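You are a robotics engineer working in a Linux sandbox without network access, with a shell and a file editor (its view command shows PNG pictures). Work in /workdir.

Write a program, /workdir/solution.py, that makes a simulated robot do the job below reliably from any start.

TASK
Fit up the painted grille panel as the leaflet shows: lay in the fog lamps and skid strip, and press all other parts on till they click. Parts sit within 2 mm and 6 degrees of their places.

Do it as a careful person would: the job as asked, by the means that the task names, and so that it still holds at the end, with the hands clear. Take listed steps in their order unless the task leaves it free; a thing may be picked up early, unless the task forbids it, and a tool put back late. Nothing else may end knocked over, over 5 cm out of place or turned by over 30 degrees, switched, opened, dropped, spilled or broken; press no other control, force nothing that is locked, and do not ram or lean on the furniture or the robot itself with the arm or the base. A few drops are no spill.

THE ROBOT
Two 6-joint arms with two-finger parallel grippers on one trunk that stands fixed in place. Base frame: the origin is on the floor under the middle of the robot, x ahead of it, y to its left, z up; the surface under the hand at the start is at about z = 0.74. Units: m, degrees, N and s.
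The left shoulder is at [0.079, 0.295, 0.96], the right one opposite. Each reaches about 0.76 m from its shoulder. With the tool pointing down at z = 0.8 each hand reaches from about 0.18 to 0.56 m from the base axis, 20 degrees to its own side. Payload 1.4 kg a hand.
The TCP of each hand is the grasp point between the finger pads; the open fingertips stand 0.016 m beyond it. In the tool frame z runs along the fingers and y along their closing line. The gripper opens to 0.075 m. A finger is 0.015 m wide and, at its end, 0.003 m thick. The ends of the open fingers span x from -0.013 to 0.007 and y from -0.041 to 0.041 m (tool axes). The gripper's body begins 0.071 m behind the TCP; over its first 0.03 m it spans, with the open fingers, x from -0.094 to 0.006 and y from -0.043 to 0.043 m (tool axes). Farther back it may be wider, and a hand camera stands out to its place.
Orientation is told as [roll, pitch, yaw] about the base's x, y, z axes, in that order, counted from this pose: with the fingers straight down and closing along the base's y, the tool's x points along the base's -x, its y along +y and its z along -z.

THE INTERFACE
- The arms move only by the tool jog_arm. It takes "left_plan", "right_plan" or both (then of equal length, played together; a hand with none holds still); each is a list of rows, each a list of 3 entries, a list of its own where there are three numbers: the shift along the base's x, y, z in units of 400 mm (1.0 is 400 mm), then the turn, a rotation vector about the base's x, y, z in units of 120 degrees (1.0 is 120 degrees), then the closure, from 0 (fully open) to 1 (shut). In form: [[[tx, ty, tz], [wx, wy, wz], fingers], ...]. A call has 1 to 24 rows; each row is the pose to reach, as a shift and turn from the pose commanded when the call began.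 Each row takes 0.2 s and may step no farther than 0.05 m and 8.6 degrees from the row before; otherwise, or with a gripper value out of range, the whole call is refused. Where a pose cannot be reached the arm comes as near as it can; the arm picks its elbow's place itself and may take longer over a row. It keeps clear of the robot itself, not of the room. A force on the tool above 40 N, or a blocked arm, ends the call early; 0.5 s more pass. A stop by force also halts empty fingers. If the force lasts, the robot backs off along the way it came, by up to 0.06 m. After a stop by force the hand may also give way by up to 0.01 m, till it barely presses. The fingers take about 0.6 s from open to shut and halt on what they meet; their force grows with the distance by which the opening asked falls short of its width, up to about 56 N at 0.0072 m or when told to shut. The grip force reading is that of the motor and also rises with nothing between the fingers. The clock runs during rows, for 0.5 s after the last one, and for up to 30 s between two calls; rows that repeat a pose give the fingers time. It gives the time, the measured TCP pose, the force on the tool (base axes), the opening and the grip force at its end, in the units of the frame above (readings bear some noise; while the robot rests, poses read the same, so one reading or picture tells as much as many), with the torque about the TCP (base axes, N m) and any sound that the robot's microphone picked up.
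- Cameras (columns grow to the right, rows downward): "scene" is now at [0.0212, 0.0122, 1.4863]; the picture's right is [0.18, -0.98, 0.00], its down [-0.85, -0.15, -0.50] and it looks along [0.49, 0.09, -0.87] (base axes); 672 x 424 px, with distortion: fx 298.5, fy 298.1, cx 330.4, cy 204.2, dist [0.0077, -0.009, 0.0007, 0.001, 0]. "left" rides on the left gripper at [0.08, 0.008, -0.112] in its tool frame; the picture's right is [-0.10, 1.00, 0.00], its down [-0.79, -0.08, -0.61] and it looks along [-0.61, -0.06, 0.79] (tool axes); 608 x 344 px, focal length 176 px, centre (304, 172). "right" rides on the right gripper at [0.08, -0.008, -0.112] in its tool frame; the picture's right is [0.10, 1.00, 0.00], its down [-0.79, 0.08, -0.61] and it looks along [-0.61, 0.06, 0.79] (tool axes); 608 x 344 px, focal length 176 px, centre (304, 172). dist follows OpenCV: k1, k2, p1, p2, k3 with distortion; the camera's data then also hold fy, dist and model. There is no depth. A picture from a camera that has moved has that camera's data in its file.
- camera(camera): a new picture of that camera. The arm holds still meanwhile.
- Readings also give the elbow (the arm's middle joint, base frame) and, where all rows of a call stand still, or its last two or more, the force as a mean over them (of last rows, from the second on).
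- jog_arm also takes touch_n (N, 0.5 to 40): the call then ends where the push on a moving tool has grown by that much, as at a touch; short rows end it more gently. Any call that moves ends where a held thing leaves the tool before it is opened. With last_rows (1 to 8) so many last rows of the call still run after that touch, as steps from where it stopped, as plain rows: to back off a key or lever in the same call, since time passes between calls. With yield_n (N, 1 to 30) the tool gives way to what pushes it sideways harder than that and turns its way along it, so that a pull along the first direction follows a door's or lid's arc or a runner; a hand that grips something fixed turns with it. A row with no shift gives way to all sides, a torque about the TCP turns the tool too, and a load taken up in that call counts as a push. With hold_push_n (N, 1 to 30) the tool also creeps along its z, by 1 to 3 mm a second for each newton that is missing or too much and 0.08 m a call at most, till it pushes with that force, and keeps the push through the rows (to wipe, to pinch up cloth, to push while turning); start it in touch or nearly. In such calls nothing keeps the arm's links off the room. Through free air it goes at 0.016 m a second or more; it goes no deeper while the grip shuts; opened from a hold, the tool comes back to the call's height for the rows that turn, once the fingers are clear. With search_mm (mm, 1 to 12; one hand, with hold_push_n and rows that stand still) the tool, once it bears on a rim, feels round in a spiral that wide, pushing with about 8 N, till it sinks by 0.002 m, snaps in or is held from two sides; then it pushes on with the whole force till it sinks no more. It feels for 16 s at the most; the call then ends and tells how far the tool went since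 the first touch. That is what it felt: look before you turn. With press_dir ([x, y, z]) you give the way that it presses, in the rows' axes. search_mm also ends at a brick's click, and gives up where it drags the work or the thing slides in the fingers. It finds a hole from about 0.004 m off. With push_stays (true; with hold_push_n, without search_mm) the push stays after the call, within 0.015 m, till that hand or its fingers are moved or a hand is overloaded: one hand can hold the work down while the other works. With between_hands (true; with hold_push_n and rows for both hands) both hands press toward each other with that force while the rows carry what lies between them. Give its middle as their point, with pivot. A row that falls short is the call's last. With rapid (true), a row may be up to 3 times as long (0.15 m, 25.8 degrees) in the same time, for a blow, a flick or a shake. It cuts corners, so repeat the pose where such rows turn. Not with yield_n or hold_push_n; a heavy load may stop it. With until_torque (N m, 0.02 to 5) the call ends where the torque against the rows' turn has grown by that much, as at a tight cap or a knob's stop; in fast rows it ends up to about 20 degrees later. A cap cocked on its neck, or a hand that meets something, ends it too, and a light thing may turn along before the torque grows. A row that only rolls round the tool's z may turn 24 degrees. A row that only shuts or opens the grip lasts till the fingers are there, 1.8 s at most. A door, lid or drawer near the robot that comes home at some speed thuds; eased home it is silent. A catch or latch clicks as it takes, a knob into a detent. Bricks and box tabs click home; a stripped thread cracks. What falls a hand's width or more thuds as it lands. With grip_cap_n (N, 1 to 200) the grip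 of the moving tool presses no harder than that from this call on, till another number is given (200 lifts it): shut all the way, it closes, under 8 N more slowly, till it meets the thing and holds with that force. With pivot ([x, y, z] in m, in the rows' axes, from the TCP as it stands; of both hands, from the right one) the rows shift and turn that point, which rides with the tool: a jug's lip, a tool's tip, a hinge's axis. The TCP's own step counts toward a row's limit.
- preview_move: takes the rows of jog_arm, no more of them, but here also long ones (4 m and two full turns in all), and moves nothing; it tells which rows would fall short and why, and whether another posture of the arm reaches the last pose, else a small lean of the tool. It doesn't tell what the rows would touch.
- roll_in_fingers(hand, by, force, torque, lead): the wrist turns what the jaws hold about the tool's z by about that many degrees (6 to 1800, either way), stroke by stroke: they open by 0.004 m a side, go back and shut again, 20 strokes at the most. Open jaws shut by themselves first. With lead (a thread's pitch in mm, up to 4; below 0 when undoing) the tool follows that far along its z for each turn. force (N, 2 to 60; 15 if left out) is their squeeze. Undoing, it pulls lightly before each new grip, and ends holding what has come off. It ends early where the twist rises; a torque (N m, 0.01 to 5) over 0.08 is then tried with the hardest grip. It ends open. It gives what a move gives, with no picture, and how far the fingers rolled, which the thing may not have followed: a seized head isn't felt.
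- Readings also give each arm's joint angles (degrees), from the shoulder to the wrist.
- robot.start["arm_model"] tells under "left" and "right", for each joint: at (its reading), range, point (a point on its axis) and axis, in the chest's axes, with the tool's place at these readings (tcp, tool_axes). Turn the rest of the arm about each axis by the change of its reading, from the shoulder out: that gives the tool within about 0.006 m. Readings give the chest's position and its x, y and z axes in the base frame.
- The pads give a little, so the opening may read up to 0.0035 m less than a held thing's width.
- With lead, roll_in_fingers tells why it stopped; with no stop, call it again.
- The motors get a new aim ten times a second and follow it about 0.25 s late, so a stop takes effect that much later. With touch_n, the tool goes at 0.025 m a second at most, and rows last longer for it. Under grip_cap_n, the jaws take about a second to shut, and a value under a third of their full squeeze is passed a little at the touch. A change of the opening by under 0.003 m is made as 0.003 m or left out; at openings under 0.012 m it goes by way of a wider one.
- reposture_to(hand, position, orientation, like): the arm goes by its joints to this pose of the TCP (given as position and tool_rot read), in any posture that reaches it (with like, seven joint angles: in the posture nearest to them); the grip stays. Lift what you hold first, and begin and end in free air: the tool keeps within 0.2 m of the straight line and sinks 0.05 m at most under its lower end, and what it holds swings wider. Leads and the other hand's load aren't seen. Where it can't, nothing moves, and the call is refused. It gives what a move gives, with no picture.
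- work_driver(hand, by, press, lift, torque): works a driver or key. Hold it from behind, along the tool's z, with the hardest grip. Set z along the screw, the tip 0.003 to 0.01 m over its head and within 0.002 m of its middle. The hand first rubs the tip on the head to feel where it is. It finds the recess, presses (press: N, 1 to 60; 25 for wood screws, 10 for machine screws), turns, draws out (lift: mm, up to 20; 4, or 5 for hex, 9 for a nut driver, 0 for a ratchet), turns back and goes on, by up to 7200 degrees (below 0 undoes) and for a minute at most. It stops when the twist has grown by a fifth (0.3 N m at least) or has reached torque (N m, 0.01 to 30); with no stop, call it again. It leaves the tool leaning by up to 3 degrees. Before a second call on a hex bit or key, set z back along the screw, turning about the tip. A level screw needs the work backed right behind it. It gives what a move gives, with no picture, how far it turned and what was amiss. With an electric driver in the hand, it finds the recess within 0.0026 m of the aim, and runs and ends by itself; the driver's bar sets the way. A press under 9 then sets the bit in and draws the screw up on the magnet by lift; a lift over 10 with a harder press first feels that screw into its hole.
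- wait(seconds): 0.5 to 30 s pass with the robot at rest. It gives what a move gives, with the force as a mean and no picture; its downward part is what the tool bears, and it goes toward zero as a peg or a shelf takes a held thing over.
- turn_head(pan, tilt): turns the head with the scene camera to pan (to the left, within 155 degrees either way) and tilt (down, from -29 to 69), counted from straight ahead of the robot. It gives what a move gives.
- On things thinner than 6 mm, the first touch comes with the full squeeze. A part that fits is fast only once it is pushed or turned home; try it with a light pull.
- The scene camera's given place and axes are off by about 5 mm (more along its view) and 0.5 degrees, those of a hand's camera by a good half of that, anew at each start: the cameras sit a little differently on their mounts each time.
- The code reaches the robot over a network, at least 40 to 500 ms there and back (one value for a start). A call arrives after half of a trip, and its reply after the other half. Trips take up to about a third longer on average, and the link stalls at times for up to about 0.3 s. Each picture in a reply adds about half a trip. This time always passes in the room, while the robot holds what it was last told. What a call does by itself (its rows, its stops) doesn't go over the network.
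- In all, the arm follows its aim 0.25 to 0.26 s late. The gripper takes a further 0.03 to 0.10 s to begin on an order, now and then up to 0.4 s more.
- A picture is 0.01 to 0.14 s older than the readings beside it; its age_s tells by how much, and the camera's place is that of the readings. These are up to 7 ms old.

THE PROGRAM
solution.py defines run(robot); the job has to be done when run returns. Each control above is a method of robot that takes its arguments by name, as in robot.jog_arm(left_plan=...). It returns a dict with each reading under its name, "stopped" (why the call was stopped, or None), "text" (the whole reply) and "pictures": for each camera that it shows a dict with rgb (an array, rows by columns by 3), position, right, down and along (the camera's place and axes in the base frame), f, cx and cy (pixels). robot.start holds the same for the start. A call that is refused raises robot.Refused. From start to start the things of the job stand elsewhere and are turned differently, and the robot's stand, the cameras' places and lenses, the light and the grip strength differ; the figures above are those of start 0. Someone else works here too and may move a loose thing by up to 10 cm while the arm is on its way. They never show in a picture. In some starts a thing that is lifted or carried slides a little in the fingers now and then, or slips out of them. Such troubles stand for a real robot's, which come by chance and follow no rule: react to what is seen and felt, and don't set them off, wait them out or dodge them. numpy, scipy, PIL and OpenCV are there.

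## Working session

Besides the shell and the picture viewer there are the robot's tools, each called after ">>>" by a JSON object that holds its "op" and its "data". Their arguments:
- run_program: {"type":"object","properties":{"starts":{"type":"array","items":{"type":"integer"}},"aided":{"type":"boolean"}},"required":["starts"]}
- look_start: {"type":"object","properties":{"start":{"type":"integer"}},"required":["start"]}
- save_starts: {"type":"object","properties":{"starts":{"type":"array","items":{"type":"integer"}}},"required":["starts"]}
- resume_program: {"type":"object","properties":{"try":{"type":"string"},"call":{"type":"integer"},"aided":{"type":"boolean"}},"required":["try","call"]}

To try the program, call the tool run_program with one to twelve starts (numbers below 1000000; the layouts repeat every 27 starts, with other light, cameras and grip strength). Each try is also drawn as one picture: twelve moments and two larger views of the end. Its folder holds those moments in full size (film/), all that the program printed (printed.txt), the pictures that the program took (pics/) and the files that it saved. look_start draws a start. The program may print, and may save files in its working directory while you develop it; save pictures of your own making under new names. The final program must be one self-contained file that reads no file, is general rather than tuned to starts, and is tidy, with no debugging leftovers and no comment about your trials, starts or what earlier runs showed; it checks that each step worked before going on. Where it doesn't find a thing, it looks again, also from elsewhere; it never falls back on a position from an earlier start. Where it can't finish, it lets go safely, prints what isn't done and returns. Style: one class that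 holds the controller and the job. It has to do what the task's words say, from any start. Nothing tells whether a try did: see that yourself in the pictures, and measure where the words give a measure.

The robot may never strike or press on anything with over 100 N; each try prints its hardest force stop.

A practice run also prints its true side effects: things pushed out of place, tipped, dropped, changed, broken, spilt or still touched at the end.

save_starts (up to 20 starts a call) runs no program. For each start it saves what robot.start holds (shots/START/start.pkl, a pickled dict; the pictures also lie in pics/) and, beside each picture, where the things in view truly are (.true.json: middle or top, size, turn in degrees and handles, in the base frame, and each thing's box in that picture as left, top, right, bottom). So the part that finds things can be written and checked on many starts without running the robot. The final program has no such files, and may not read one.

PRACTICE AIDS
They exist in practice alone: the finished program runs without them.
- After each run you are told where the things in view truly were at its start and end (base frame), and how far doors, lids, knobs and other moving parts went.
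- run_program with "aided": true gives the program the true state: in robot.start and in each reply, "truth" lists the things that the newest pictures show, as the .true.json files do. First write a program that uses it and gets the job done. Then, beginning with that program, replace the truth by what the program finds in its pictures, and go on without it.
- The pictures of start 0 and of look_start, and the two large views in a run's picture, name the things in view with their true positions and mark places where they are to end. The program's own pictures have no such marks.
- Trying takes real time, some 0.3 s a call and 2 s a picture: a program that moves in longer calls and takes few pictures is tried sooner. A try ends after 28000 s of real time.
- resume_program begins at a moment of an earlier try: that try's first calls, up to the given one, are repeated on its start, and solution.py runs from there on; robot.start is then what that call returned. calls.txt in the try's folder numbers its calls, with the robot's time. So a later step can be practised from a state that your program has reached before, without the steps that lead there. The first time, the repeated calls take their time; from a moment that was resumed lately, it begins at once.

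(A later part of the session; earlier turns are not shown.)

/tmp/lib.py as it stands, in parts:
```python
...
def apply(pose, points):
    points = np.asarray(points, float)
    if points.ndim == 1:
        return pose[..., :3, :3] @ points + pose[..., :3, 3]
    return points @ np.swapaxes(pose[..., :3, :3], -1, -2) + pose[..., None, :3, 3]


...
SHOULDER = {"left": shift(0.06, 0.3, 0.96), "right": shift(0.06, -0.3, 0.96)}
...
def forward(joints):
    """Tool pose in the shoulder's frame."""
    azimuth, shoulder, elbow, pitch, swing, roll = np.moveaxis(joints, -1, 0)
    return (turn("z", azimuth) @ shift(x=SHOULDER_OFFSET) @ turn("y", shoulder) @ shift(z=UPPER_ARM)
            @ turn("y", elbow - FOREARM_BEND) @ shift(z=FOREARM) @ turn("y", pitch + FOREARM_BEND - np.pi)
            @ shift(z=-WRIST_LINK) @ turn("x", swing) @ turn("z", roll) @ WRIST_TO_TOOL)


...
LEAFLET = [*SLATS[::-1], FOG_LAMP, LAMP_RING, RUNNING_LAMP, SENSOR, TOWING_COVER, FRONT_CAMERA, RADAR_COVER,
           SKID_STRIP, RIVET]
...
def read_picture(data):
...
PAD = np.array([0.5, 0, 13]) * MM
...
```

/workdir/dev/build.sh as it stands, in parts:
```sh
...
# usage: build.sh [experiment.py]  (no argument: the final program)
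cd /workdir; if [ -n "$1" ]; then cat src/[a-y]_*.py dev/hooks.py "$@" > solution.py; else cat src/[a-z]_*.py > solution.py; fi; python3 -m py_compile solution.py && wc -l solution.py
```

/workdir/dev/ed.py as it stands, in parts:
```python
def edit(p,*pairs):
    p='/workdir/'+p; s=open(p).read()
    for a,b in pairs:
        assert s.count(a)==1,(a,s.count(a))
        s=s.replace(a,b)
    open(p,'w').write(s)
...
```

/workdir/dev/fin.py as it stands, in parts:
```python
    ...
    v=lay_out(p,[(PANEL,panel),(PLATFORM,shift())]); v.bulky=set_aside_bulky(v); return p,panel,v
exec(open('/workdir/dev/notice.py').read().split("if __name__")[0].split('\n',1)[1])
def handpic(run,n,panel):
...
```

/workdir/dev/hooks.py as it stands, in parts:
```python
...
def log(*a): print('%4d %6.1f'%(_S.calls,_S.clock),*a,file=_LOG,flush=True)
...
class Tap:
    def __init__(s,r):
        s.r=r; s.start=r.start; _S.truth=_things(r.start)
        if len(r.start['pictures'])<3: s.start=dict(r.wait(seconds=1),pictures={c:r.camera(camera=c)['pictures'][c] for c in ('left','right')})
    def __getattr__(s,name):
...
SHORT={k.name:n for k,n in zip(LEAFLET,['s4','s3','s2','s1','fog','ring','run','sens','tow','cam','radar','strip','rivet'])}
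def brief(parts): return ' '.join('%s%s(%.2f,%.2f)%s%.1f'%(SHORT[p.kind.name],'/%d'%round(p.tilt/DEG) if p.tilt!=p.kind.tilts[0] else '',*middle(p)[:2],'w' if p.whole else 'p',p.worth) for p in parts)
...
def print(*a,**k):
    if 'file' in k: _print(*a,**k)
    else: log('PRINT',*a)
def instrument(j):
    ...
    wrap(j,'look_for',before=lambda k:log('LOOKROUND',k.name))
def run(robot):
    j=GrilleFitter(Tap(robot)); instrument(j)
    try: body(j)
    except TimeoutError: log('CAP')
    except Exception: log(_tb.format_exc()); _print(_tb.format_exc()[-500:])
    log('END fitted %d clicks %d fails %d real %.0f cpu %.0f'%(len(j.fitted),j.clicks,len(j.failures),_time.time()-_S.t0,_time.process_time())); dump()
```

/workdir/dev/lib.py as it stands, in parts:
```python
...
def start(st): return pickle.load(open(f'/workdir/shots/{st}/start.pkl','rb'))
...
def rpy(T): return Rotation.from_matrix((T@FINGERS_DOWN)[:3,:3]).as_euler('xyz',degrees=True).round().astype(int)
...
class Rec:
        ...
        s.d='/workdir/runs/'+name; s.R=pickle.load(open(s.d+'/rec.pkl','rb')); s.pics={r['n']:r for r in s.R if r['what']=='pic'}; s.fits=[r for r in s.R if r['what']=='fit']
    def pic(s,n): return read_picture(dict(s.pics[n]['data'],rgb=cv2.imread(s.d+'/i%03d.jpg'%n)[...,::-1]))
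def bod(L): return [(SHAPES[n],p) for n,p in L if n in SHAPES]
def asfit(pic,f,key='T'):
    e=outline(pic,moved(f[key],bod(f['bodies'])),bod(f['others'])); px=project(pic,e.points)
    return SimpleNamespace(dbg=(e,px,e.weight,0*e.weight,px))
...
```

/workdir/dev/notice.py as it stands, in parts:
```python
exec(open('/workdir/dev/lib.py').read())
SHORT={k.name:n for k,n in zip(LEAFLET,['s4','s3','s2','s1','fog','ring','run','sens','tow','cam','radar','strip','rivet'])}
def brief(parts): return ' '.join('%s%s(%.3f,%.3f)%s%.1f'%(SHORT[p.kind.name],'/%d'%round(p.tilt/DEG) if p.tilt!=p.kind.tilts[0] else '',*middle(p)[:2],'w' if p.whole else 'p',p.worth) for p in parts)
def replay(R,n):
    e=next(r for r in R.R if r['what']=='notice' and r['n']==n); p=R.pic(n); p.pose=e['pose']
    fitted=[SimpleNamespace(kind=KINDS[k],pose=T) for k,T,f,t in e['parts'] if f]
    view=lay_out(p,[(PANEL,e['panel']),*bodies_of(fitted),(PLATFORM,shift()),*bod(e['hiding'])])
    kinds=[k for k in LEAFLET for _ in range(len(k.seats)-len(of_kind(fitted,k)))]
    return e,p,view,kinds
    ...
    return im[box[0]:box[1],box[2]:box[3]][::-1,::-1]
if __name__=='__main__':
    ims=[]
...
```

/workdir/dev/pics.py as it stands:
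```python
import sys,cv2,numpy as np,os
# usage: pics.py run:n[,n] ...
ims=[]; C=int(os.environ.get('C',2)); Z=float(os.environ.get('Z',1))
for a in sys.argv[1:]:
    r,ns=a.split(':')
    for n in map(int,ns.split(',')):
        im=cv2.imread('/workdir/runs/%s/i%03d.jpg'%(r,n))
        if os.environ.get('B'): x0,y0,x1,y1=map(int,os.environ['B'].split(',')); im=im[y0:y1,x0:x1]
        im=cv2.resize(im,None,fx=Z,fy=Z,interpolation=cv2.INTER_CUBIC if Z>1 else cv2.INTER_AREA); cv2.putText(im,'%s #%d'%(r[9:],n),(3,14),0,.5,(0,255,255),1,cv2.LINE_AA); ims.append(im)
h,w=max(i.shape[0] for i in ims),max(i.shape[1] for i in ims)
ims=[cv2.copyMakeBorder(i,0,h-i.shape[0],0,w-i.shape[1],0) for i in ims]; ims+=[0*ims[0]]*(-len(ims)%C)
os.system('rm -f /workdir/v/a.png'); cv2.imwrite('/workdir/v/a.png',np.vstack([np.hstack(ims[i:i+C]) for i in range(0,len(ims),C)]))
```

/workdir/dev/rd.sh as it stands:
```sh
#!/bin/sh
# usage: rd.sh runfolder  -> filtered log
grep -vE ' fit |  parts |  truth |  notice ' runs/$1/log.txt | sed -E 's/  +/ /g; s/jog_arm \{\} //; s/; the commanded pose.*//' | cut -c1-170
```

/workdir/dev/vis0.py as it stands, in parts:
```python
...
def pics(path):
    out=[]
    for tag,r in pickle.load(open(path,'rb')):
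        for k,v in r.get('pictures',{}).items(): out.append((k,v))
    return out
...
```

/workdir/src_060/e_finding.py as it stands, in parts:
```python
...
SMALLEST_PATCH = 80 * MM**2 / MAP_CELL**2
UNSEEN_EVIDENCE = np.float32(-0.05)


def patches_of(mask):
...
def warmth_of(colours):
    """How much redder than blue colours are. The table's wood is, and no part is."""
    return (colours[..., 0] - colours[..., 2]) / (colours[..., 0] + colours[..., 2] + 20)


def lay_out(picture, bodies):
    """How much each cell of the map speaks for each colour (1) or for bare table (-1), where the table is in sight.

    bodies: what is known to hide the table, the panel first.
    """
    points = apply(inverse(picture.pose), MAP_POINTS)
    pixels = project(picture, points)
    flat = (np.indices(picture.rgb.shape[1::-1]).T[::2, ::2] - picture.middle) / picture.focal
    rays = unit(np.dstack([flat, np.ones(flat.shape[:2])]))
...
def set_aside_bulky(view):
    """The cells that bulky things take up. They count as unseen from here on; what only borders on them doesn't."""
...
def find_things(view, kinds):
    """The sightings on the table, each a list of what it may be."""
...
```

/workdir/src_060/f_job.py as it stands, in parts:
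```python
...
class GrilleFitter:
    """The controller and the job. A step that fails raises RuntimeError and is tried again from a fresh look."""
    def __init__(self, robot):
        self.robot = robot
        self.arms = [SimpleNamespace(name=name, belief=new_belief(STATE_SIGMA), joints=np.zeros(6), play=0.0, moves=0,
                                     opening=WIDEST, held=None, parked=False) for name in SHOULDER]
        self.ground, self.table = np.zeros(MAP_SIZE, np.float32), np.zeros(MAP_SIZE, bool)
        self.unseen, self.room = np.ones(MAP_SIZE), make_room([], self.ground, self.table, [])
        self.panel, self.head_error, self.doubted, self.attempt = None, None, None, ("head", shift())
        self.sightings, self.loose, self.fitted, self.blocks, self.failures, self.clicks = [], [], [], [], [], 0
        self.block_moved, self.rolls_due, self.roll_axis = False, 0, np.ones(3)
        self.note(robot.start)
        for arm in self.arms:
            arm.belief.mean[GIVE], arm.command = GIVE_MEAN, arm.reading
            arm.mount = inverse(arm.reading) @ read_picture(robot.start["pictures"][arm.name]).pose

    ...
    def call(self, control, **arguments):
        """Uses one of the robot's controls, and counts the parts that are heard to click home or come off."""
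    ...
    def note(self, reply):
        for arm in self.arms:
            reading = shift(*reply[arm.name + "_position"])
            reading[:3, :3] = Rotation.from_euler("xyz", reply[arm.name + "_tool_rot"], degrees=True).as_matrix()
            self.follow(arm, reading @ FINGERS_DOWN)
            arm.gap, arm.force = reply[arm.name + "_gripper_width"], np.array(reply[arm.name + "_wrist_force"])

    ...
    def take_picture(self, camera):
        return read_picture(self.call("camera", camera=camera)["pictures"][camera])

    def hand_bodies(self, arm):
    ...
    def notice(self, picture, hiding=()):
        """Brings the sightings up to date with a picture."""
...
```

```bash
cd /workdir && python3 - <<'E'
exec(open('dev/ed.py').read())
edit('src/e_finding.py',
('''UNSEEN_EVIDENCE = np.float32(-0.05)
''','''UNSEEN_EVIDENCE = np.float32(-0.05)
TABLE_COLOUR = np.float32([182, 144, 94])
'''),
('''def lay_out(picture, bodies):''','''def colour_balance(picture):
    """The gains that take out a camera's colour cast, judged by the table."""
    wood = picture.rgb[(warmth_of(picture.rgb) > 0.15) & (picture.rgb.mean(-1) > 60)]
    gains = TABLE_COLOUR / np.median(np.vstack([wood, TABLE_COLOUR]), 0)
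    return gains / gains.min()


def lay_out(picture, bodies):'''))
edit('src/f_job.py',
('''        self.note(robot.start)
''','''        self.gains = {camera: colour_balance(read_picture(data)) for camera, data in robot.start["pictures"].items()}
        self.note(robot.start)
'''),
('''        return read_picture(self.call("camera", camera=camera)["pictures"][camera])
''','''        picture = read_picture(self.call("camera", camera=camera)["pictures"][camera])
        picture.rgb = np.minimum(picture.rgb * self.gains[camera], 255)
        return picture
'''))
edit('dev/hooks.py',("for c in ('left','right')})","for c in ('left','right','scene')})"),
("def run(robot):\n    j=GrilleFitter(Tap(robot)); instrument(j)","def run(robot):\n    j=GrilleFitter(Tap(robot)); instrument(j); _REC.append(dict(what='gains',gains=j.gains)); log('GAINS',{k:(100*v).round() for k,v in j.gains.items()})"))
edit('dev/lib.py',("    def pic(s,n): return read_picture(dict(s.pics[n]['data'],rgb=cv2.imread(s.d+'/i%03d.jpg'%n)[...,::-1]))",
"""    def pic(s,n):
        p=read_picture(dict(s.pics[n]['data'],rgb=cv2.imread(s.d+'/i%03d.jpg'%n)[...,::-1]))
        if s.R[0]['what']=='gains': p.rgb=np.minimum(p.rgb*s.R[0]['gains'][s.pics[n]['cam']],255)
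        return p"""))
E
cat > /tmp/wb2.py <<'E'
exec(open('/workdir/dev/notice.py').read().split("if __name__")[0])
R=Rec('061_start3029')
ns=[r['n'] for r in R.R if r['what']=='notice']
G={}
for n in sorted(R.pics):
    c=R.pics[n]['cam']
    if c not in G: G[c]=colour_balance(R.pic(n))
print(G)
for n in (56,71,72):
  for wb in (0,1):
    pic0=R.pic
    if wb:
        def pp(n):
            p=pic0(n); p.rgb=np.minimum(p.rgb*G[R.pics[n]['cam']],255); return p
        R.pic=pp
    e,p,view,kinds=replay(R,n); bulky=set_aside_bulky(view); found=find_things(view,[k for k in LEAFLET if any(k is x for x in kinds)])
    print(n,wb,p.rgb.dtype,brief([m[0] for m in found]))
    R.pic=pic0
  print('  truth',' '.join('%s(%.3f,%.3f)'%(SHORT.get(t['name']),*t['centre'][:2]) for t in R.pics[n]['truth']))
E
timeout 500 python3 /tmp/wb2.py
```

```text
{'scene': array([1.01, 1.  , 1.03], dtype=float32), 'left': array([1.22, 1.08, 1.  ], dtype=float32), 'right': array([1., 1., 1.], dtype=float32)}
56 0 float32 fog(0.456,0.374)w0.9 ring(0.441,0.257)w1.1 rivet(0.387,0.411)p0.7 radar(0.363,0.307)p0.4
56 1 float32 fog(0.456,0.372)w1.3 ring(0.441,0.257)w1.2 s1(0.411,0.120)p0.9 radar(0.386,0.420)p0.8 run(0.363,0.321)p0.9
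  truth fog(0.457,0.374) fog(0.695,0.438) strip(0.492,-0.457) s4(0.617,-0.020) s3(0.589,-0.020) s2(0.561,-0.021) s1(0.411,0.121) ring(0.443,0.259) ring(0.631,0.249) run(0.382,0.435) run(0.364,0.322) sens(0.334,-0.220) sens(0.605,-0.407) radar(0.398,-0.255) cam(0.315,-0.278) tow(0.737,-0.281)
71 0 float32 fog(0.698,0.438)p0.7 ring(0.625,0.248)p0.5 tow(0.458,0.372)w-0.3 sens(0.461,0.392)w-0.2 sens(0.360,0.345)p0.6
71 1 float32 fog(0.698,0.438)p0.8 radar(0.630,0.264)p0.7 fog(0.456,0.372)w1.1 run(0.381,0.434)w1.1 cam(0.358,0.342)p0.6
  truth fog(0.457,0.374) fog(0.695,0.438) strip(0.492,-0.457) s4(0.617,-0.020) s3(0.589,-0.020) s2(0.561,-0.021) s1(0.533,-0.021) ring(0.443,0.259) ring(0.631,0.249) run(0.382,0.435) run(0.364,0.322) sens(0.334,-0.220) sens(0.605,-0.407) radar(0.398,-0.255) cam(0.315,-0.278) tow(0.737,-0.281)
72 0 float32 tow(0.693,0.440)w-0.3 tow(0.717,0.440)w-0.1 rivet(0.677,0.427)w0.2 tow(0.450,0.375)w-0.3 sens(0.464,0.358)w-0.2 rivet(0.474,0.378)w0.1 sens(0.362,0.339)p0.3
72 1 float32 fog(0.695,0.436)w1.1 fog(0.456,0.374)w1.3 run(0.381,0.434)w1.2 radar(0.362,0.333)p0.9
  truth fog(0.457,0.374) fog(0.695,0.438) strip(0.492,-0.457) s4(0.617,-0.020) s3(0.589,-0.020) s2(0.561,-0.021) s1(0.533,-0.021) ring(0.443,0.259) ring(0.631,0.249) run(0.382,0.435) run(0.364,0.322) sens(0.334,-0.220) sens(0.605,-0.407) radar(0.398,-0.255) cam(0.315,-0.278) tow(0.737,-0.281)
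```

```bash
cd /workdir && dev/rd.sh 061_start4086 | head -90
```

```text
 4 11.4 SURVEY #1 {'rivet': -1} extra 0 block 1
 44 144.3 PLAN radar right cost 251 at [ 760.5 -223.5] [ -7 -50 20] -> [ -7 -50 -21] w33 STOP [ 440.1 -277.7] #16 true-ref [-0.5 -0.5 -0.5] yaw -7 tilt 0
 48 159.9 sight #17 [17. -1.1 14.8 0.2 0.3 -0.4] true-ref [-1. -0.6 -0.5] yaw -7 tilt 0
 55 173.0 picked #17 gap 22.4 grip [-1.2 0. -3.9 1.8 -0.2 -2.1] true-ref [-1.3 0.5 -0.9] yaw -7 tilt 0
 58 181.1 #18 at [-1.8 -1.9 24.7 -0.6 0.6 -0.1] Fz 4 true-ref [11.9 2.7 24.5] yaw -26 tilt 3
 71 221.7 SURVEY #20 {'rivet': -2} extra 1 block 1
 74 246.4 PLAN ring left cost inf at [768. 366.] [ 0 -60 147] -> [ 0 -60 -31] w57 seat #21 true-ref [-2. -0. 0.2] yaw 173 tilt 0
 74 246.4 SHOVE lamp ring left [ 49 -16 -80] [-58.7 -38.1] z 11
 86 288.2 PLAN ring left cost 31 at [528. 316.5] [ 0 0 -105] -> [ 0 0 -88] w57 STOP [526.4 303.8] #23 true-ref [-3. 0.5 0.2] yaw 167 tilt 0
 90 306.4 sight #24 [-1.4 0.6 24.2 -0.4 0.1 0.5] true-ref [-0.5 -0.2 0.3] yaw 167 tilt 0
 92 311.5 felt 0.9 True
 93 311.5 sight #25 [ 0.3 0.5 -4.9 -0.4 0.2 -0.1] true-ref [-0.9 0. 0.3] yaw 167 tilt 0
 95 316.2 picked #25 gap 55.8 grip [ 0.2 0. -5.1 0.2 -0. 0. ] true-ref [ 0.2 -0.3 0.2] yaw 167 tilt 0
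 97 319.8 #26 at [-0.5 0.6 19.1 0. -0.2 -0.1] Fz -0 true-ref [-1.4 1.2 19.2] yaw -177 tilt 1
 105 339.3 SURVEY #27 {'ring': -1, 'rivet': -2} extra 1 block 1
 108 361.6 PLAN rivet left cost 124 at [455.3 -42.2] [ 3 -40 6] -> [ 0 -11 -38] w29 STOP [346.8 118.7] #28 
 112 379.9 sight #29 [25.2 0.8 31.8 -0.6 0.1 -0.4] 
 114 385.8 felt 0.2 True
 115 385.8 sight #30 [ 0.5 -0. -0.8 -0.4 -0.1 -0.1] 
 118 392.4 picked #30 gap 7.3 grip [ 4.3 0. 1. -1.1 0.1 0.9] 
 120 397.3 #31 at [-10.9 15.8 4.1 -0.1 0.1 -0.2] Fz 0 
 129 426.3 PLAN s4 right cost 67 at [385.5 139.5] [ 0 -28 87] -> [-27 -25 101] w12 seat #32 true-ref [-0.5 -0.5 0. ] yaw 87 tilt 0
 133 439.2 sight #33 [ 6.3 -1.1 16.2 0.1 -0.7 0.1] true-ref [-1.1 -0.2 0. ] yaw 87 tilt 0
 135 444.4 felt 0.3 True
 136 444.4 sight #34 [-3.8 -0.6 -5.1 0.1 -0.5 -0.2] true-ref [-1.3 0.3 0. ] yaw 87 tilt 0
 141 453.4 picked #35 gap 10.9 grip [-1.2 -0.1 0.6 -0.1 -0.5 -0.4] true-ref [-1. -0.1 -0.4] yaw 87 tilt 0
 144 460.5 #36 at [-1.9 -6.3 18.2 0.3 0.5 -0.1] Fz 0 true-ref [-2.2 -2. 20.4] yaw 89 tilt 24
 146 463.0 #37 at [-2.3 -1.9 7.2 0.4 0.2 0.1] Fz 0 true-ref [-2.2 -2. 8.4] yaw 89 tilt 23
 150 473.6 #38 at [-0.7 0.8 2.1 -0. 0.8 0.3] Fz 4 true-ref [-2.2 0. 3.4] yaw 89 tilt 24
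 152 475.8 #39 at [-0.1 -0.1 0.6 -0.4 0.6 0.4] Fz 1 true-ref [-1.2 0. 2.4] yaw 89 tilt 25
 152 475.8 inserted s4
 165 514.0 F [-0.6, -0.4, 17.4] w 0.0 heard: snap
 166 517.1 press s4 left L46/-0 [12, 17, 4] ok
 172 538.1 PLAN s3 right cost 53 at [ 417. -121.5] [ 0 -32 92] -> [-19 -31 99] w12 seat #41 true-ref [-1. -0.5 0. ] yaw -88 tilt 0
 176 552.8 sight #42 [ 8.6 -0.2 15.8 -0.4 -0.3 -0.2] true-ref [-1.7 0.1 0. ] yaw -88 tilt 0
 178 557.8 felt -0.2 True
 179 557.8 sight #43 [-2.2 -1.2 -6.8 0.1 0.1 0.2] true-ref [-2.2 1.8 0. ] yaw -88 tilt 0
 185 568.5 picked #44 gap 10.9 grip [-0.4 -0.4 0.7 -0.1 -0.2 -0.4] true-ref [-1.8 1.8 0.4] yaw -88 tilt 0
 188 575.5 #45 at [-2.5 -4.9 20.7 0.3 0.4 0.1] Fz 1 true-ref [-2.1 -0.3 21.8] yaw -91 tilt 16
 190 578.2 #46 at [-0.2 -0.8 9.1 0.4 0.2 -0.1] Fz -1 true-ref [-3.1 1.7 8.8] yaw -91 tilt 16
 194 588.5 #47 at [-3.1 -0.6 -0.3 -0.4 1. 0.3] Fz 5 true-ref [-1.1 -0.3 3.8] yaw -91 tilt 15
 196 591.0 #48 at [-3. -0.7 -0.2 -0.4 1. 0.2] Fz 1 true-ref [-1.1 -0.3 3.8] yaw -91 tilt 15
 196 591.0 inserted s3
 210 629.5 F [-1.9, 0.5, 18.4] w 0.0 heard: snap
 211 632.3 press s3 left L40/-0 [11, 19, 7] ok
 217 652.4 PLAN s2 right cost 39 at [ 372. -121.5] [ 0 -36 89] -> [-10 -36 95] w12 seat #50 true-ref [-1. -1.5 0. ] yaw -91 tilt 0
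 221 666.6 sight #51 [12.1 -0.4 15.4 -0.2 -0.3 0.2] true-ref [-1.7 0.7 0. ] yaw -91 tilt 0
 223 672.0 felt -0.4 True
 224 672.0 sight #52 [-2.8 0.2 -6.4 -0.2 -0.1 -0.1] true-ref [-1.8 2.4 0. ] yaw -91 tilt 0
 228 679.1 picked #53 gap 10.9 grip [-0.9 -0.4 -0.8 0. 0.1 -0.3] true-ref [-1.8 2.5 -0.4] yaw -90 tilt 0
 231 686.1 #54 at [-2.1 -2.8 20.2 0.1 0.4 -0.2] Fz -0 true-ref [-1.1 1.3 20.3] yaw -91 tilt 8
 233 688.4 #55 at [-0.2 -0.4 10. 0.3 0.1 -0.2] Fz 1 true-ref [-2.1 2.3 9.3] yaw -91 tilt 7
 237 698.8 #56 at [-3.9 -1.3 -0.6 -0. 0.8 -0.3] Fz 4 true-ref [-1.1 -0.7 4.3] yaw -91 tilt 7
 239 701.4 #57 at [-3.8 -1.6 -0.5 0.2 0.8 -0.3] Fz 3 true-ref [-1.1 -0.7 4.3] yaw -91 tilt 7
 239 701.4 inserted s2
 250 734.1 F [0.2, -0.6, 11.1] w 0.0 heard: snap
 251 736.7 press s2 left L36/-0 [11, 5] ok
 257 758.9 PLAN s1 right cost 26 at [445.5 102. ] [ 0 -36 89] -> [ -5 -36 92] w12 seat #59 true-ref [-1.5 0. 0. ] yaw -92 tilt 0
 261 770.4 sight #60 [11.5 0.7 15.2 -0.1 -0.2 0.8] true-ref [-2.3 0.5 0. ] yaw -92 tilt 0
 263 775.5 felt 0.0 True
 264 775.5 sight #61 [-2.4 -0.1 -6.6 -0. -0. -0.1] true-ref [-2.3 3.4 0. ] yaw -92 tilt 0
 270 785.9 picked #62 gap 10.9 grip [-0.4 -0.3 0.1 -0.1 0.3 -0.4] true-ref [-1.5 3.3 -0.3] yaw -92 tilt 0
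 272 790.3 #63 at [ 0.3 -1.4 21.4 0.1 0.4 -0.3] Fz -1 true-ref [-1.6 4. 20.6] yaw -91 tilt 4
 274 792.7 #64 at [-1.4 -1.4 11.1 0. 0.4 -0.2] Fz 0 true-ref [-0.6 2. 10.6] yaw -91 tilt 4
 278 803.2 #65 at [-3.8 -0.3 0.4 0.1 0.8 -0.1] Fz 3 true-ref [-0.6 -0. 3.6] yaw -91 tilt 4
 280 805.7 #66 at [-3.7 -0.7 0.6 0.3 0.8 -0.2] Fz 1 true-ref [-0.6 -0. 3.6] yaw -91 tilt 4
 280 805.7 inserted s1
 292 840.3 F [-1.9, 0.0, 17.3] w 0.0 heard: snap
 293 843.2 press s1 left L31/-0 [11, 17, 1] ok
 296 850.3 PLAN fog left cost 4 at [474. 399.] [ 0 16 133] -> [ 0 16 104] w48 seat #68 true-ref [-1. -1. 0.] yaw -162 tilt 0
 300 864.5 sight #69 [-8. -2.2 26.6 0. -0. -0.1] true-ref [-0.9 -1.8 -0. ] yaw -162 tilt 0
 302 870.4 felt 0.5 True
 303 870.4 sight #70 [ 6. 0.3 -17.7 0.3 -0.2 0.2] true-ref [-1. -1.2 -0. ] yaw -162 tilt 0
 307 877.6 picked #71 gap 46.5 grip [ 1.1 -0.1 0.8 0.1 -0.4 0.1] true-ref [-1.1 -1.2 -0.6] yaw -162 tilt 0
 310 885.1 #72 at [ 2.8 2.7 27.3 0.6 -0.7 -0.1] Fz -0 true-ref [-4.4 2.2 27. ] yaw 168 tilt 1
 312 887.6 #73 at [ 2.2 2.5 17.5 0.7 -0.7 -0.1] Fz -2 true-ref [-4.4 1.2 17. ] yaw 168 tilt 1
 316 898.1 #74 at [ 0.9 0.2 0.4 0.3 -1.1 -0. ] Fz 2 true-ref [-1.4 0.2 -0. ] yaw 168 tilt 1
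 318 900.6 #75 at [ 0.7 0.1 0.4 0.3 -1. -0.2] Fz 1 true-ref [-1.4 0.2 -0. ] yaw 168 tilt 1
 318 900.6 inserted fog
 320 905.7 CAP
 320 905.7 END fitted 5 clicks 4 fails 1 real 615 cpu 100
```

```bash
cd /workdir && sed -n 1,400p runs/061_start4086/log.txt | grep -nE '^ +(7[1-9]|8[0-7]) ' | cut -c1-260; sed -n 74,88p runs/061_start4086/calls.txt | cut -c1-200; ls runs/061_start4086/film; python3 dev/pics.py 061_start4086:21,22,23,27
```

```text
55:  71  221.7       #20 fit front camera share 0.31 len 4 surprise 1.3
56:  71  221.7       #20 fit front camera share 0.23 len 3 surprise 1.4
57:  71  221.7       #20 fit front camera share 0.44 len 8 surprise 1.4
58:  71  221.7       #20 fit front camera share 0.40 len 6 surprise 2.1
59:  71  221.7       #20 fit front camera share 0.31 len 6 surprise 1.5
60:  71  221.7       #20 fit front camera share 0.39 len 7 surprise 2.1
61:  71  221.7       #20 fit front camera share 0.31 len 5 surprise 1.8
62:  71  221.7       #20 fit front camera share 0.30 len 4 surprise 2.0
63:  71  221.7       #20 fit front camera share 0.25 len 3 surprise 0.9
64:  71  221.7       #20 fit front camera share 0.35 len 5 surprise 1.7
65:  71  221.7       #20 fit front camera share 0.46 len 10 surprise 1.7
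66:  71  221.7       #20 fit front camera share 0.50 len 10 surprise 1.5
67:  71  221.7   notice #20 ring(0.77,0.37)w1.3 fog(0.60,0.41)w1.3 sens(0.56,-0.31)w1.2 ring(0.53,0.32)w1.3 cam(0.50,-0.51)w0.9 fog(0.48,0.40)w1.3 sens(0.51,-0.27)w0.8 s1(0.45,0.10)w0.7 strip(0.57,-0.41)w1.3 s3(0.42,-0.12)w1.2 run(0.43,0.49)w1.1 s4(0.39,0.14)w
68:  71  221.7 SURVEY #20 {'rivet': -2} extra 1 block 1
69:  71  221.7   parts ring(0.77,0.37)w1.3 fog(0.60,0.41)w1.3 sens(0.56,-0.31)w1.2 ring(0.53,0.32)w1.3 cam(0.50,-0.51)w0.9 fog(0.48,0.40)w1.3 sens(0.51,-0.27)w0.8 s1(0.45,0.10)w0.7 strip(0.57,-0.41)w1.3 s3(0.42,-0.12)w1.2 run(0.43,0.49)w1.1 s4(0.39,0.14)w0.7 s
70:  71  221.7   truth fog(0.473,0.398,0.758)t0 fog(0.603,0.408,0.758)t0 strip(0.570,-0.414,0.746)t0 s4(0.385,0.139,0.747)t0 s3(0.416,-0.122,0.747)t0 s2(0.371,-0.123,0.747)t0 s1(0.444,0.102,0.747)t0 ring(0.525,0.317,0.749)t0 ring(0.766,0.366,0.749)t0 run(0.617
71:  74  246.4       #21 fit panel share 1.00 len 15 surprise 0.7
72:  74  246.4       #21 fit panel share 1.00 len 15 surprise 0.5
73:  74  246.4       #21 fit front camera share 0.39 len 13 surprise 1.0
74:  74  246.4       #21 fit front camera share 0.23 len 8 surprise 0.8
75:  74  246.4       #21 fit front camera share 0.18 len 10 surprise 1.4
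76:  74  246.4       #21 fit front camera share 0.26 len 13 surprise 2.7
77:  74  246.4   notice #21 ring(0.77,0.37)w1.4 run(0.62,0.32)w1.1 fog(0.60,0.41)w1.3 ring(0.53,0.32)w1.4 | extra 
78:  74  246.4 PLAN ring left cost inf at [768. 366.] [  0 -60 147] -> [  0 -60 -31] w57 seat #21 true-ref [-2.  -0.   0.2] yaw 173 tilt 0
79:  74  246.4 SHOVE lamp ring left [ 49 -16 -80] [-58.7 -38.1] z 11
80:  77  261.3       #22 fit panel share 0.00 len 0 surprise 0.0
81:  77  261.3       #22 fit panel share 0.00 len 0 surprise 0.0
82:  86  288.2       #23 fit panel share 1.00 len 22 surprise 0.7
83:  86  288.2       #23 fit panel share 1.00 len 22 surprise 0.3
84:  86  288.2       #23 fit front camera share 0.28 len 11 surprise 2.3
85:  86  288.2       #23 fit front camera share 0.22 len 8 surprise 1.9
86:  86  288.2       #23 fit front camera share 0.30 len 15 surprise 3.0
87:  86  288.2       #23 fit front camera share 0.32 len 16 surprise 2.5
88:  86  288.2   notice #23 run(0.62,0.32)w1.1 ring(0.53,0.32)w1.3 | extra 
89:  86  288.2 PLAN ring left cost 31 at [528.  316.5] [   0    0 -105] -> [  0   0 -88] w57 STOP [526.4 303.8] #23 true-ref [-3.   0.5  0.2] yaw 167 tilt 0
74 247.1 s camera
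75 257.5 s jog_arm
76 261.3 s jog_arm
77 261.8 s camera
78 263.8 s jog_arm
79 265.7 s jog_arm
80 267.4 s jog_arm
81 269.0 s jog_arm
82 274.2 s jog_arm
83 276.7 s jog_arm
84 284.1 s jog_arm
85 288.2 s jog_arm
86 288.7 s camera
87 295.3 s jog_arm
88 301.2 s jog_arm
00_0s.png
01_45s.png
02_72s.png
03_106s.png
04_160s.png
05_222s.png
06_274s.png
07_382s.png
08_529s.png
09_697s.png
10_773s.png
11_906s.png
```

View /workdir/v/a.png

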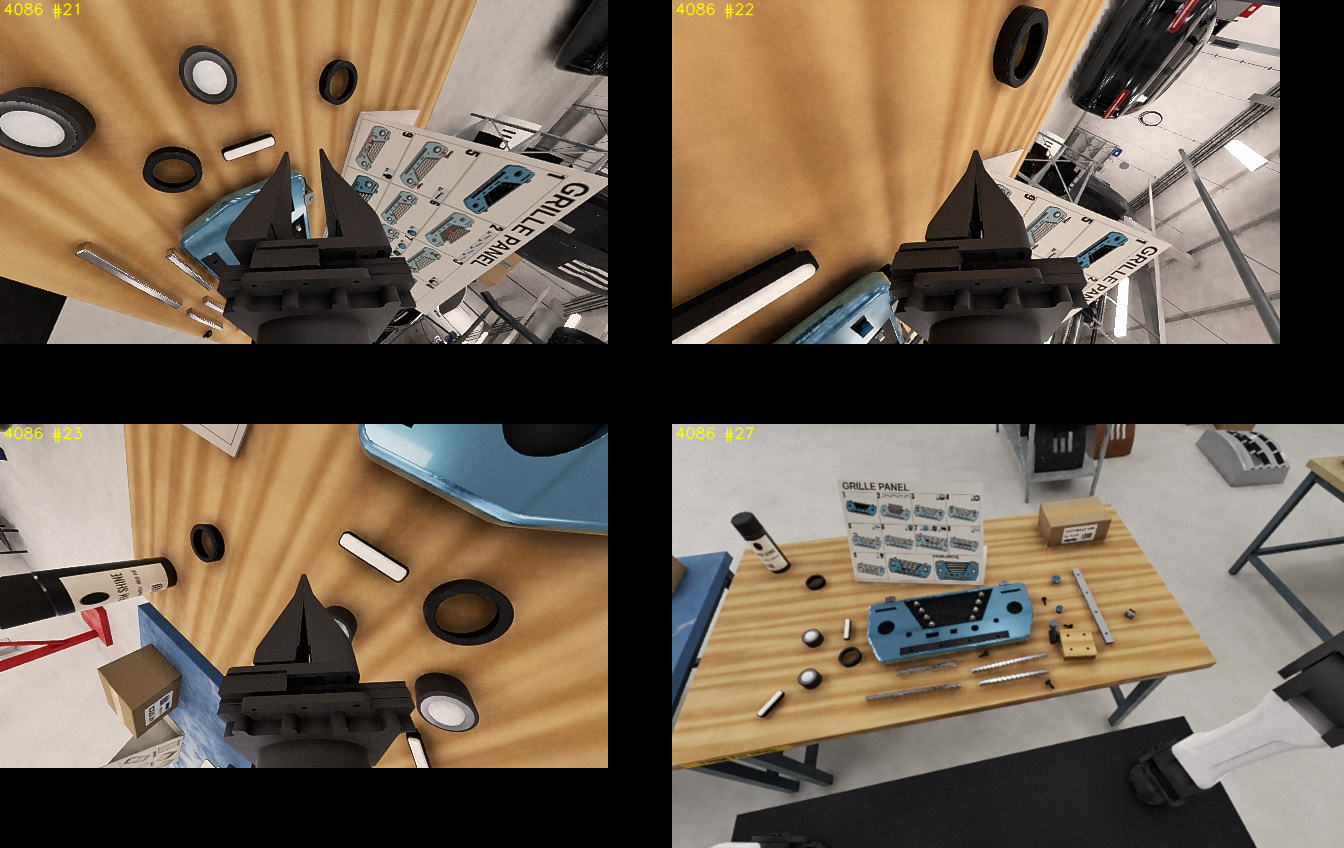

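```bash
cd /workdir && cat > /tmp/r.py <<'E'
exec(open('/workdir/dev/lib.py').read())
for run in ('061_start4086','061_start4113','061_start3033'):
    R=Rec(run); last=None
    for n in sorted(R.pics):
        for t in R.pics[n]['truth']:
            if t['name']=='radar cover':
                s='%s yaw %d tilt %d'%(np.round(t['centre'],3).tolist(),t['yaw'],t['tilt'])
                if s!=last: print(run,n,R.pics[n]['cam'],s)
                last=s
E
python3 /tmp/r.py; dev/rd.sh 061_start4113 | head -24; python3 dev/pics.py 061_start4086:17,18,19 061_start4113:18,19,20
```

```text
061_start4086 1 scene [0.76, -0.224, 0.748] yaw -7 tilt 0
061_start4086 18 right [0.452, -0.275, 0.773] yaw -26 tilt 3
061_start4086 19 left [0.472, -0.262, 0.751] yaw -12 tilt 60
061_start4113 1 scene [0.76, -0.224, 0.748] yaw -7 tilt 0
061_start4113 18 right [0.449, -0.277, 0.773] yaw -29 tilt 2
061_start4113 19 left [0.485, -0.26, 0.752] yaw 9 tilt 90
061_start3033 1 scene [0.76, -0.224, 0.748] yaw -7 tilt 0
061_start3033 18 right [0.573, -0.352, 0.767] yaw 38 tilt 2
061_start3033 19 left [0.58, -0.353, 0.749] yaw 38 tilt 0
 5 14.4 SURVEY #1 {'rivet': -2} extra 0 block 1
 45 137.3 PLAN radar right cost 222 at [ 760.5 -220.5] [ -7 -49 19] -> [ -7 -49 -23] w32 STOP [ 440.1 -277.7] #16 true-ref [-0.5 -3.5 -0.5] yaw -7 tilt 0
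 49 151.6 sight #17 [16.6 -1. 14.8 0.5 0.2 0.1] true-ref [-1.9 -4.4 -0.5] yaw -7 tilt 0
 58 165.2 picked #17 gap 22.6 grip [ 2.2 0. -4.3 1.8 0.5 -2.1] true-ref [-2.1 -3.2 -0.8] yaw -7 tilt 0
 61 172.9 #18 at [-1.6 -3.1 23.3 -0.9 0.5 0.1] Fz 2 true-ref [ 8.9 0.7 24.5] yaw -29 tilt 2
 74 210.6 SURVEY #20 {'rivet': -2} extra 1 block 1
 77 233.2 PLAN ring left cost 207 at [762. 369.] [ 3 -56 2] -> [ 3 -56 -59] w57 STOP [435.8 304.8] #21 true-ref [ 4. -3. 0.2] yaw 173 tilt 0
 81 248.5 sight #22 [10.4 13.1 9.3 -0.9 -0.5 -0.1] true-ref [ 4.3 -7.7 0.2] yaw 173 tilt 0
 97 273.6 picked #22 gap 55.0 grip [ 6.3 0. -0.8 -0.4 2.5 0.7] true-ref [ 4.1 -4.8 0.3] yaw 173 tilt 0
 100 281.2 #23 at [-1.1 1.6 20.5 0.2 -0.1 0.2] Fz 0 true-ref [ 1.2 0.2 22.2] yaw 112 tilt 1
 108 299.7 SURVEY #24 {'rivet': -2} extra 1 block 1
 111 320.9 PLAN rivet left cost 120 at [452.7 -42.4] [ 1 -41 16] -> [ 0 -12 -5] w29 STOP [334.5 47.3] #25 
 115 335.3 sight #26 [26.1 1. 30.9 4.3 -0.3 4.6] 
 118 341.7 felt -0.2 True
 119 341.7 sight #27 [-0.1 -0.3 -1.4 0.8 -0.3 0.8] 
 122 347.0 picked #27 gap 27.1 grip [ 1.9 0. -2.4 -0.3 -0.1 0.3] 
 124 351.8 #28 at [-8.7 16.1 4.4 0. 0.2 -0.2] Fz 1 
 133 378.7 PLAN s4 right cost 67 at [382.5 138. ] [ 0 -28 88] -> [-27 -25 102] w12 seat #29 true-ref [2.5 1. 0. ] yaw 87 tilt 0
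 137 391.7 sight #30 [ 6.2 0.3 17.3 -0.3 -0.3 -0.2] true-ref [2.1 0.8 0. ] yaw 87 tilt 0
 139 396.0 felt 0.1 True
 140 396.0 sight #31 [-3.3 -0.4 -5.8 0.2 -0.2 0. ] true-ref [2.3 1.8 0. ] yaw 87 tilt 0
 145 403.4 picked #32 gap 10.9 grip [-0.6 -0.2 -0.1 0. -0.4 0.3] true-ref [ 2.8 1.5 -0. ] yaw 87 tilt 0
 148 410.0 #33 at [-2. -5.3 19.1 0.7 0.4 0. ] Fz -0 true-ref [-2. -4.1 20.4] yaw 89 tilt 24
 150 411.9 #34 at [-2.3 -2.4 10. 0.5 0.2 -0.1] Fz 0 true-ref [-1. -4.1 10.4] yaw 89 tilt 24
```

View /workdir/v/a.png

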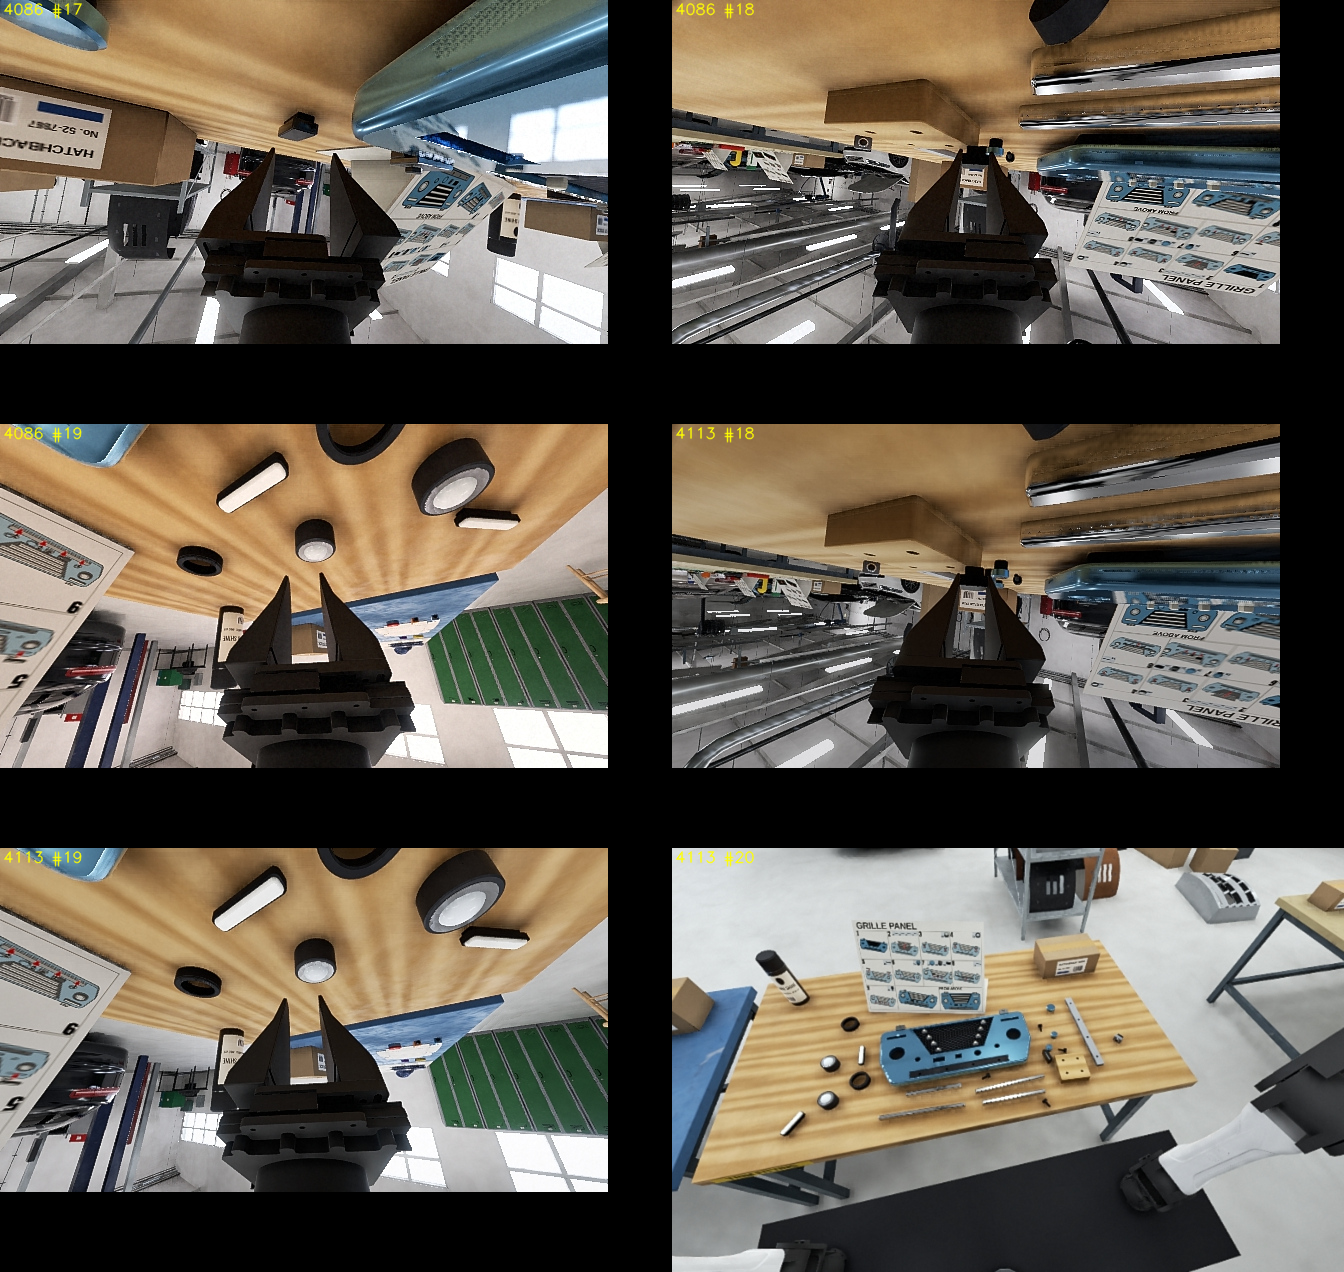

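```bash
cd /workdir && cat > /tmp/r.py <<'E'
exec(open('/workdir/dev/lib.py').read())
for run in ('061_start4086','061_start4113','061_start3033'):
    R=Rec(run); print(run)
    for r in R.R:
        if r['what']=='steer' and r['n']==18:
            S=SHOULDER[r['arm']]
            f=lambda q:(apply(S@forward(q),PAD)*1e3).round(1)
            print(r['arm'],r['call'],r['by'][-3:],'from',f(r['q0']),'want',f(r['w'][-1].astype(float)),'got',f(r['q']),rpy(S@forward(r['q'])),'F',r['F'])
            if r['by'][-1]=='cross' and r['arm']=='right': print(f(r['w'].astype(float))[:6])
    e=[r for r in R.R if r['what']=='notice' and r['n']==16][0]
E
python3 /tmp/r.py; grep -n "block" runs/061_start4086/log.txt | head -3; python3 - <<'E'
import pickle
L=pickle.load(open('/workdir/dev/layouts.pkl','rb'))
for t in L[9]: print(t if not isinstance(t,dict) else (t['name'],t['centre'],t['yaw']))
E
```

```text
061_start4086
right 59 ['g', 'touch_down', 'go'] from [ 431.7 -264.2  775.3] want [ 429.  -264.1  744.6] got [ 454.6 -262.8  772.4] [ -1 -57 -25] F [-2.1  1.2  8.4]
right 60 ['put_down', 'rise', 'go'] from [ 454.6 -262.8  772.4] want [ 454.6 -262.8  772.9] got [ 455.  -263.4  774.2] [ -1 -57 -26] F [ 1.6 -0.2 -1. ]
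right 62 ['let_go', 'rise', 'go'] from [ 454.  -262.8  773.3] want [ 454.2 -263.   808.4] got [ 454.7 -263.1  808.4] [  0 -57 -26] F [ 0.8  0.3 -1.3]
right 64 ['travel', 'park', 'cross'] from [ 454.7 -263.1  808.4] want [ 119.8 -559.5  987. ] got [ 119.1 -559.6  988.9] [  0   0 -70] F [ 0.9  1.1 -0.2]
[[ 454.7 -263.1  808.4]
 [ 454.7 -263.1  808.4]
 [ 457.4 -286.5  808.9]
 [ 458.2 -310.2  810.1]
 [ 456.9 -334.   812. ]
 [ 453.6 -357.7  814.5]]
left 66 ['view_spots', 'travel', 'cross'] from [119.4 560.3 985.7] want [592.4 362.  825.4] got [592.4 359.5 826.1] [  3 -30  61] F [-2.4 -0.5  0.4]
061_start4113
right 62 ['g', 'touch_down', 'go'] from [ 433.9 -268.6  777.3] want [ 430.2 -269.5  748. ] got [ 453.2 -269.8  776.3] [ -1 -56 -28] F [-3.8 -0.2 10.9]
right 63 ['put_down', 'rise', 'go'] from [ 453.2 -269.8  776.3] want [ 453.2 -269.8  776.8] got [ 454.7 -271.2  778.3] [ -1 -57 -28] F [0.  0.7 0.3]
right 65 ['let_go', 'rise', 'go'] from [ 454.7 -270.7  778.3] want [ 455.2 -270.7  813.3] got [ 456.4 -269.   812.5] [ -1 -57 -28] F [-0.1  0.2  0. ]
right 67 ['travel', 'park', 'cross'] from [ 456.4 -269.   812.5] want [ 119.8 -559.5  987. ] got [ 118.3 -559.9  986.1] [  0   0 -70] F [ 0.8 -0.9  0.2]
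[[ 456.4 -269.   812.5]
 [ 456.4 -269.   812.5]
 [ 458.3 -292.4  813.4]
 [ 458.3 -315.9  814.8]
 [ 456.4 -339.5  816.9]
 [ 452.5 -362.9  819.6]]
left 69 ['view_spots', 'travel', 'cross'] from [118.3 561.4 988.2] want [594.  363.7 825.2] got [595.4 364.7 824.3] [  3 -30  61] F [ 1.6  0.6 -0.1]
061_start3033
right 62 ['g', 'touch_down', 'go'] from [ 564.6 -362.6  770.2] want [ 567.1 -361.9  745. ] got [ 571.  -361.7  752.2] [ -8 -51  46] F [-1.2  1.1  2. ]
right 63 ['put_down', 'rise', 'go'] from [ 571.  -361.7  752.2] want [ 571.  -361.7  752.7] got [ 571.  -362.6  752.6] [ -8 -51  46] F [0.7 0.9 0.1]
right 65 ['let_go', 'rise', 'go'] from [ 571.2 -362.6  752.7] want [ 571.2 -362.7  787.9] got [ 573.8 -362.8  789.9] [ -8 -51  46] F [ 1.7 -1.1 -0.8]
right 67 ['travel', 'park', 'cross'] from [ 573.8 -362.8  789.9] want [ 119.8 -559.5  987. ] got [ 121.2 -560.2  987.7] [  0   0 -70] F [ 0.1 -0.1 -0.4]
[[ 573.8 -362.8  792.1]
 [ 573.8 -362.8  792.1]
 [ 558.  -400.9  798.9]
 [ 538.3 -436.5  808.6]
 [ 514.9 -469.3  818.9]
 [ 488.3 -498.8  829.9]]
left 69 ['view_spots', 'travel', 'cross'] from [121.1 559.  987.1] want [594.1 360.4 824.6] got [596.9 357.6 820.5] [  3 -30  61] F [ 0.4  0.1 -0.5]
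11:   4   11.4 SURVEY #1 {'rivet': -1} extra 0 block 1
68:  71  221.7 SURVEY #20 {'rivet': -2} extra 1 block 1
110: 105  339.3 SURVEY #27 {'ring': -1, 'rivet': -2} extra 1 block 1
[[-8.26293986e-03  9.99965861e-01  8.11138942e-14  5.75633567e-01]
 [-9.99965861e-01 -8.26293986e-03  7.76681206e-13  1.19255201e-02]
 [ 7.77324931e-13 -7.46934550e-14  1.00000000e+00  7.74000000e-01]
 [ 0.00000000e+00  0.00000000e+00  0.00000000e+00  1.00000000e+00]]
[{'name': 'fog lamp', 'centre': [0.473, 0.398, 0.758], 'size': [0.048, 0.048, 0.036], 'yaw': -162.0, 'tilt': 0, 'foot_top_z': [0.74, 0.776], 'box': [206, 187, 228, 208]}, {'name': 'fog lamp', 'centre': [0.603, 0.408, 0.758], 'size': [0.048, 0.048, 0.036], 'yaw': 7.0, 'tilt': 0, 'foot_top_z': [0.74, 0.776], 'box': [221, 155, 239, 170]}, {'name': 'skid strip', 'centre': [0.57, -0.414, 0.746], 'size': [0.3, 0.024, 0.012], 'yaw': 0.0, 'tilt': 0, 'foot_top_z': [0.74, 0.752], 'box': [517, 165, 546, 265]}, {'name': 'longest chrome slat', 'centre': [0.385, 0.139, 0.747], 'size': [0.24, 0.012, 0.014], 'yaw': 87.0, 'tilt': 0, 'foot_top_z': [0.74, 0.754], 'box': [260, 230, 354, 256]}, {'name': 'long chrome slat', 'centre': [0.416, -0.122, 0.747], 'size': [0.214, 0.012, 0.014], 'yaw': -88.0, 'tilt': 0, 'foot_top_z': [0.74, 0.754], 'box': [369, 239, 460, 256]}, {'name': 'short chrome slat', 'centre': [0.371, -0.123, 0.747], 'size': [0.188, 0.012, 0.014], 'yaw': -91.0, 'tilt': 0, 'foot_top_z': [0.74, 0.754], 'box': [373, 255, 455, 273]}, {'name': 'shortest chrome slat', 'centre': [0.444, 0.102, 0.747], 'size': [0.162, 0.012, 0.014], 'yaw': -92.0, 'tilt': 0, 'foot_top_z': [0.74, 0.754], 'box': [293, 216, 357, 232]}, {'name': 'lamp ring', 'centre': [0.525, 0.317, 0.749], 'size': [0.057, 0.057, 0.018], 'yaw': 167.0, 'tilt': 0, 'foot_top_z': [0.74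, 0.757], 'box': [241, 177, 259, 197]}, {'name': 'lamp ring', 'centre': [0.766, 0.366, 0.749], 'size': [0.057, 0.057, 0.018], 'yaw': 173.0, 'tilt': 0, 'foot_top_z': [0.74, 0.757]}, {'name': 'running lamp', 'centre': [0.617, 0.317, 0.749], 'size': [0.072, 0.016, 0.019], 'yaw': 0.0, 'tilt': 0, 'foot_top_z': [0.74, 0.759], 'box': [255, 150, 268, 172]}, {'name': 'running lamp', 'centre': [0.424, 0.486, 0.749], 'size': [0.072, 0.016, 0.019], 'yaw': -37.0, 'tilt': 0, 'foot_top_z': [0.74, 0.759], 'box': [165, 199, 192, 219]}, {'name': 'parking sensor', 'centre': [0.562, -0.308, 0.75], 'size': [0.022, 0.022, 0.021], 'yaw': 131.0, 'tilt': 0, 'foot_top_z': [0.74, 0.761], 'box': [483, 201, 494, 211]}, {'name': 'parking sensor', 'centre': [0.511, -0.273, 0.75], 'size': [0.022, 0.022, 0.021], 'yaw': -95.0, 'tilt': 0, 'foot_top_z': [0.74, 0.761], 'box': [471, 216, 482, 226]}, {'name': 'radar cover', 'centre': [0.76, -0.224, 0.748], 'size': [0.046, 0.024, 0.017], 'yaw': -7.0, 'tilt': 0, 'foot_top_z': [0.74, 0.757], 'box': [448, 139, 458, 155]}, {'name': 'front camera', 'centre': [0.502, -0.511, 0.751], 'size': [0.026, 0.022, 0.027], 'yaw': -147.0, 'tilt': 90, 'foot_top_z': [0.74, 0.762], 'box': [568, 231, 586, 246]}, {'name': 'towing eye cover', 'centre': [0.685, -0.337, 0.748], 'size': [0.031, 0.031, 0.017], 'yaw': -173.0, 'tilt': 0, 'foot_top_z': [0.74, 0.757], 'box': [489, 166, 502, 176]}, {'name': 'push rivet', 'centre': [0.501, -0.316, 0.746], 'size': [0.016, 0.016, 0.028], 'yaw': 55.0, 'tilt': 75, 'foot_top_z': [0.735, 0.758]}]
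```

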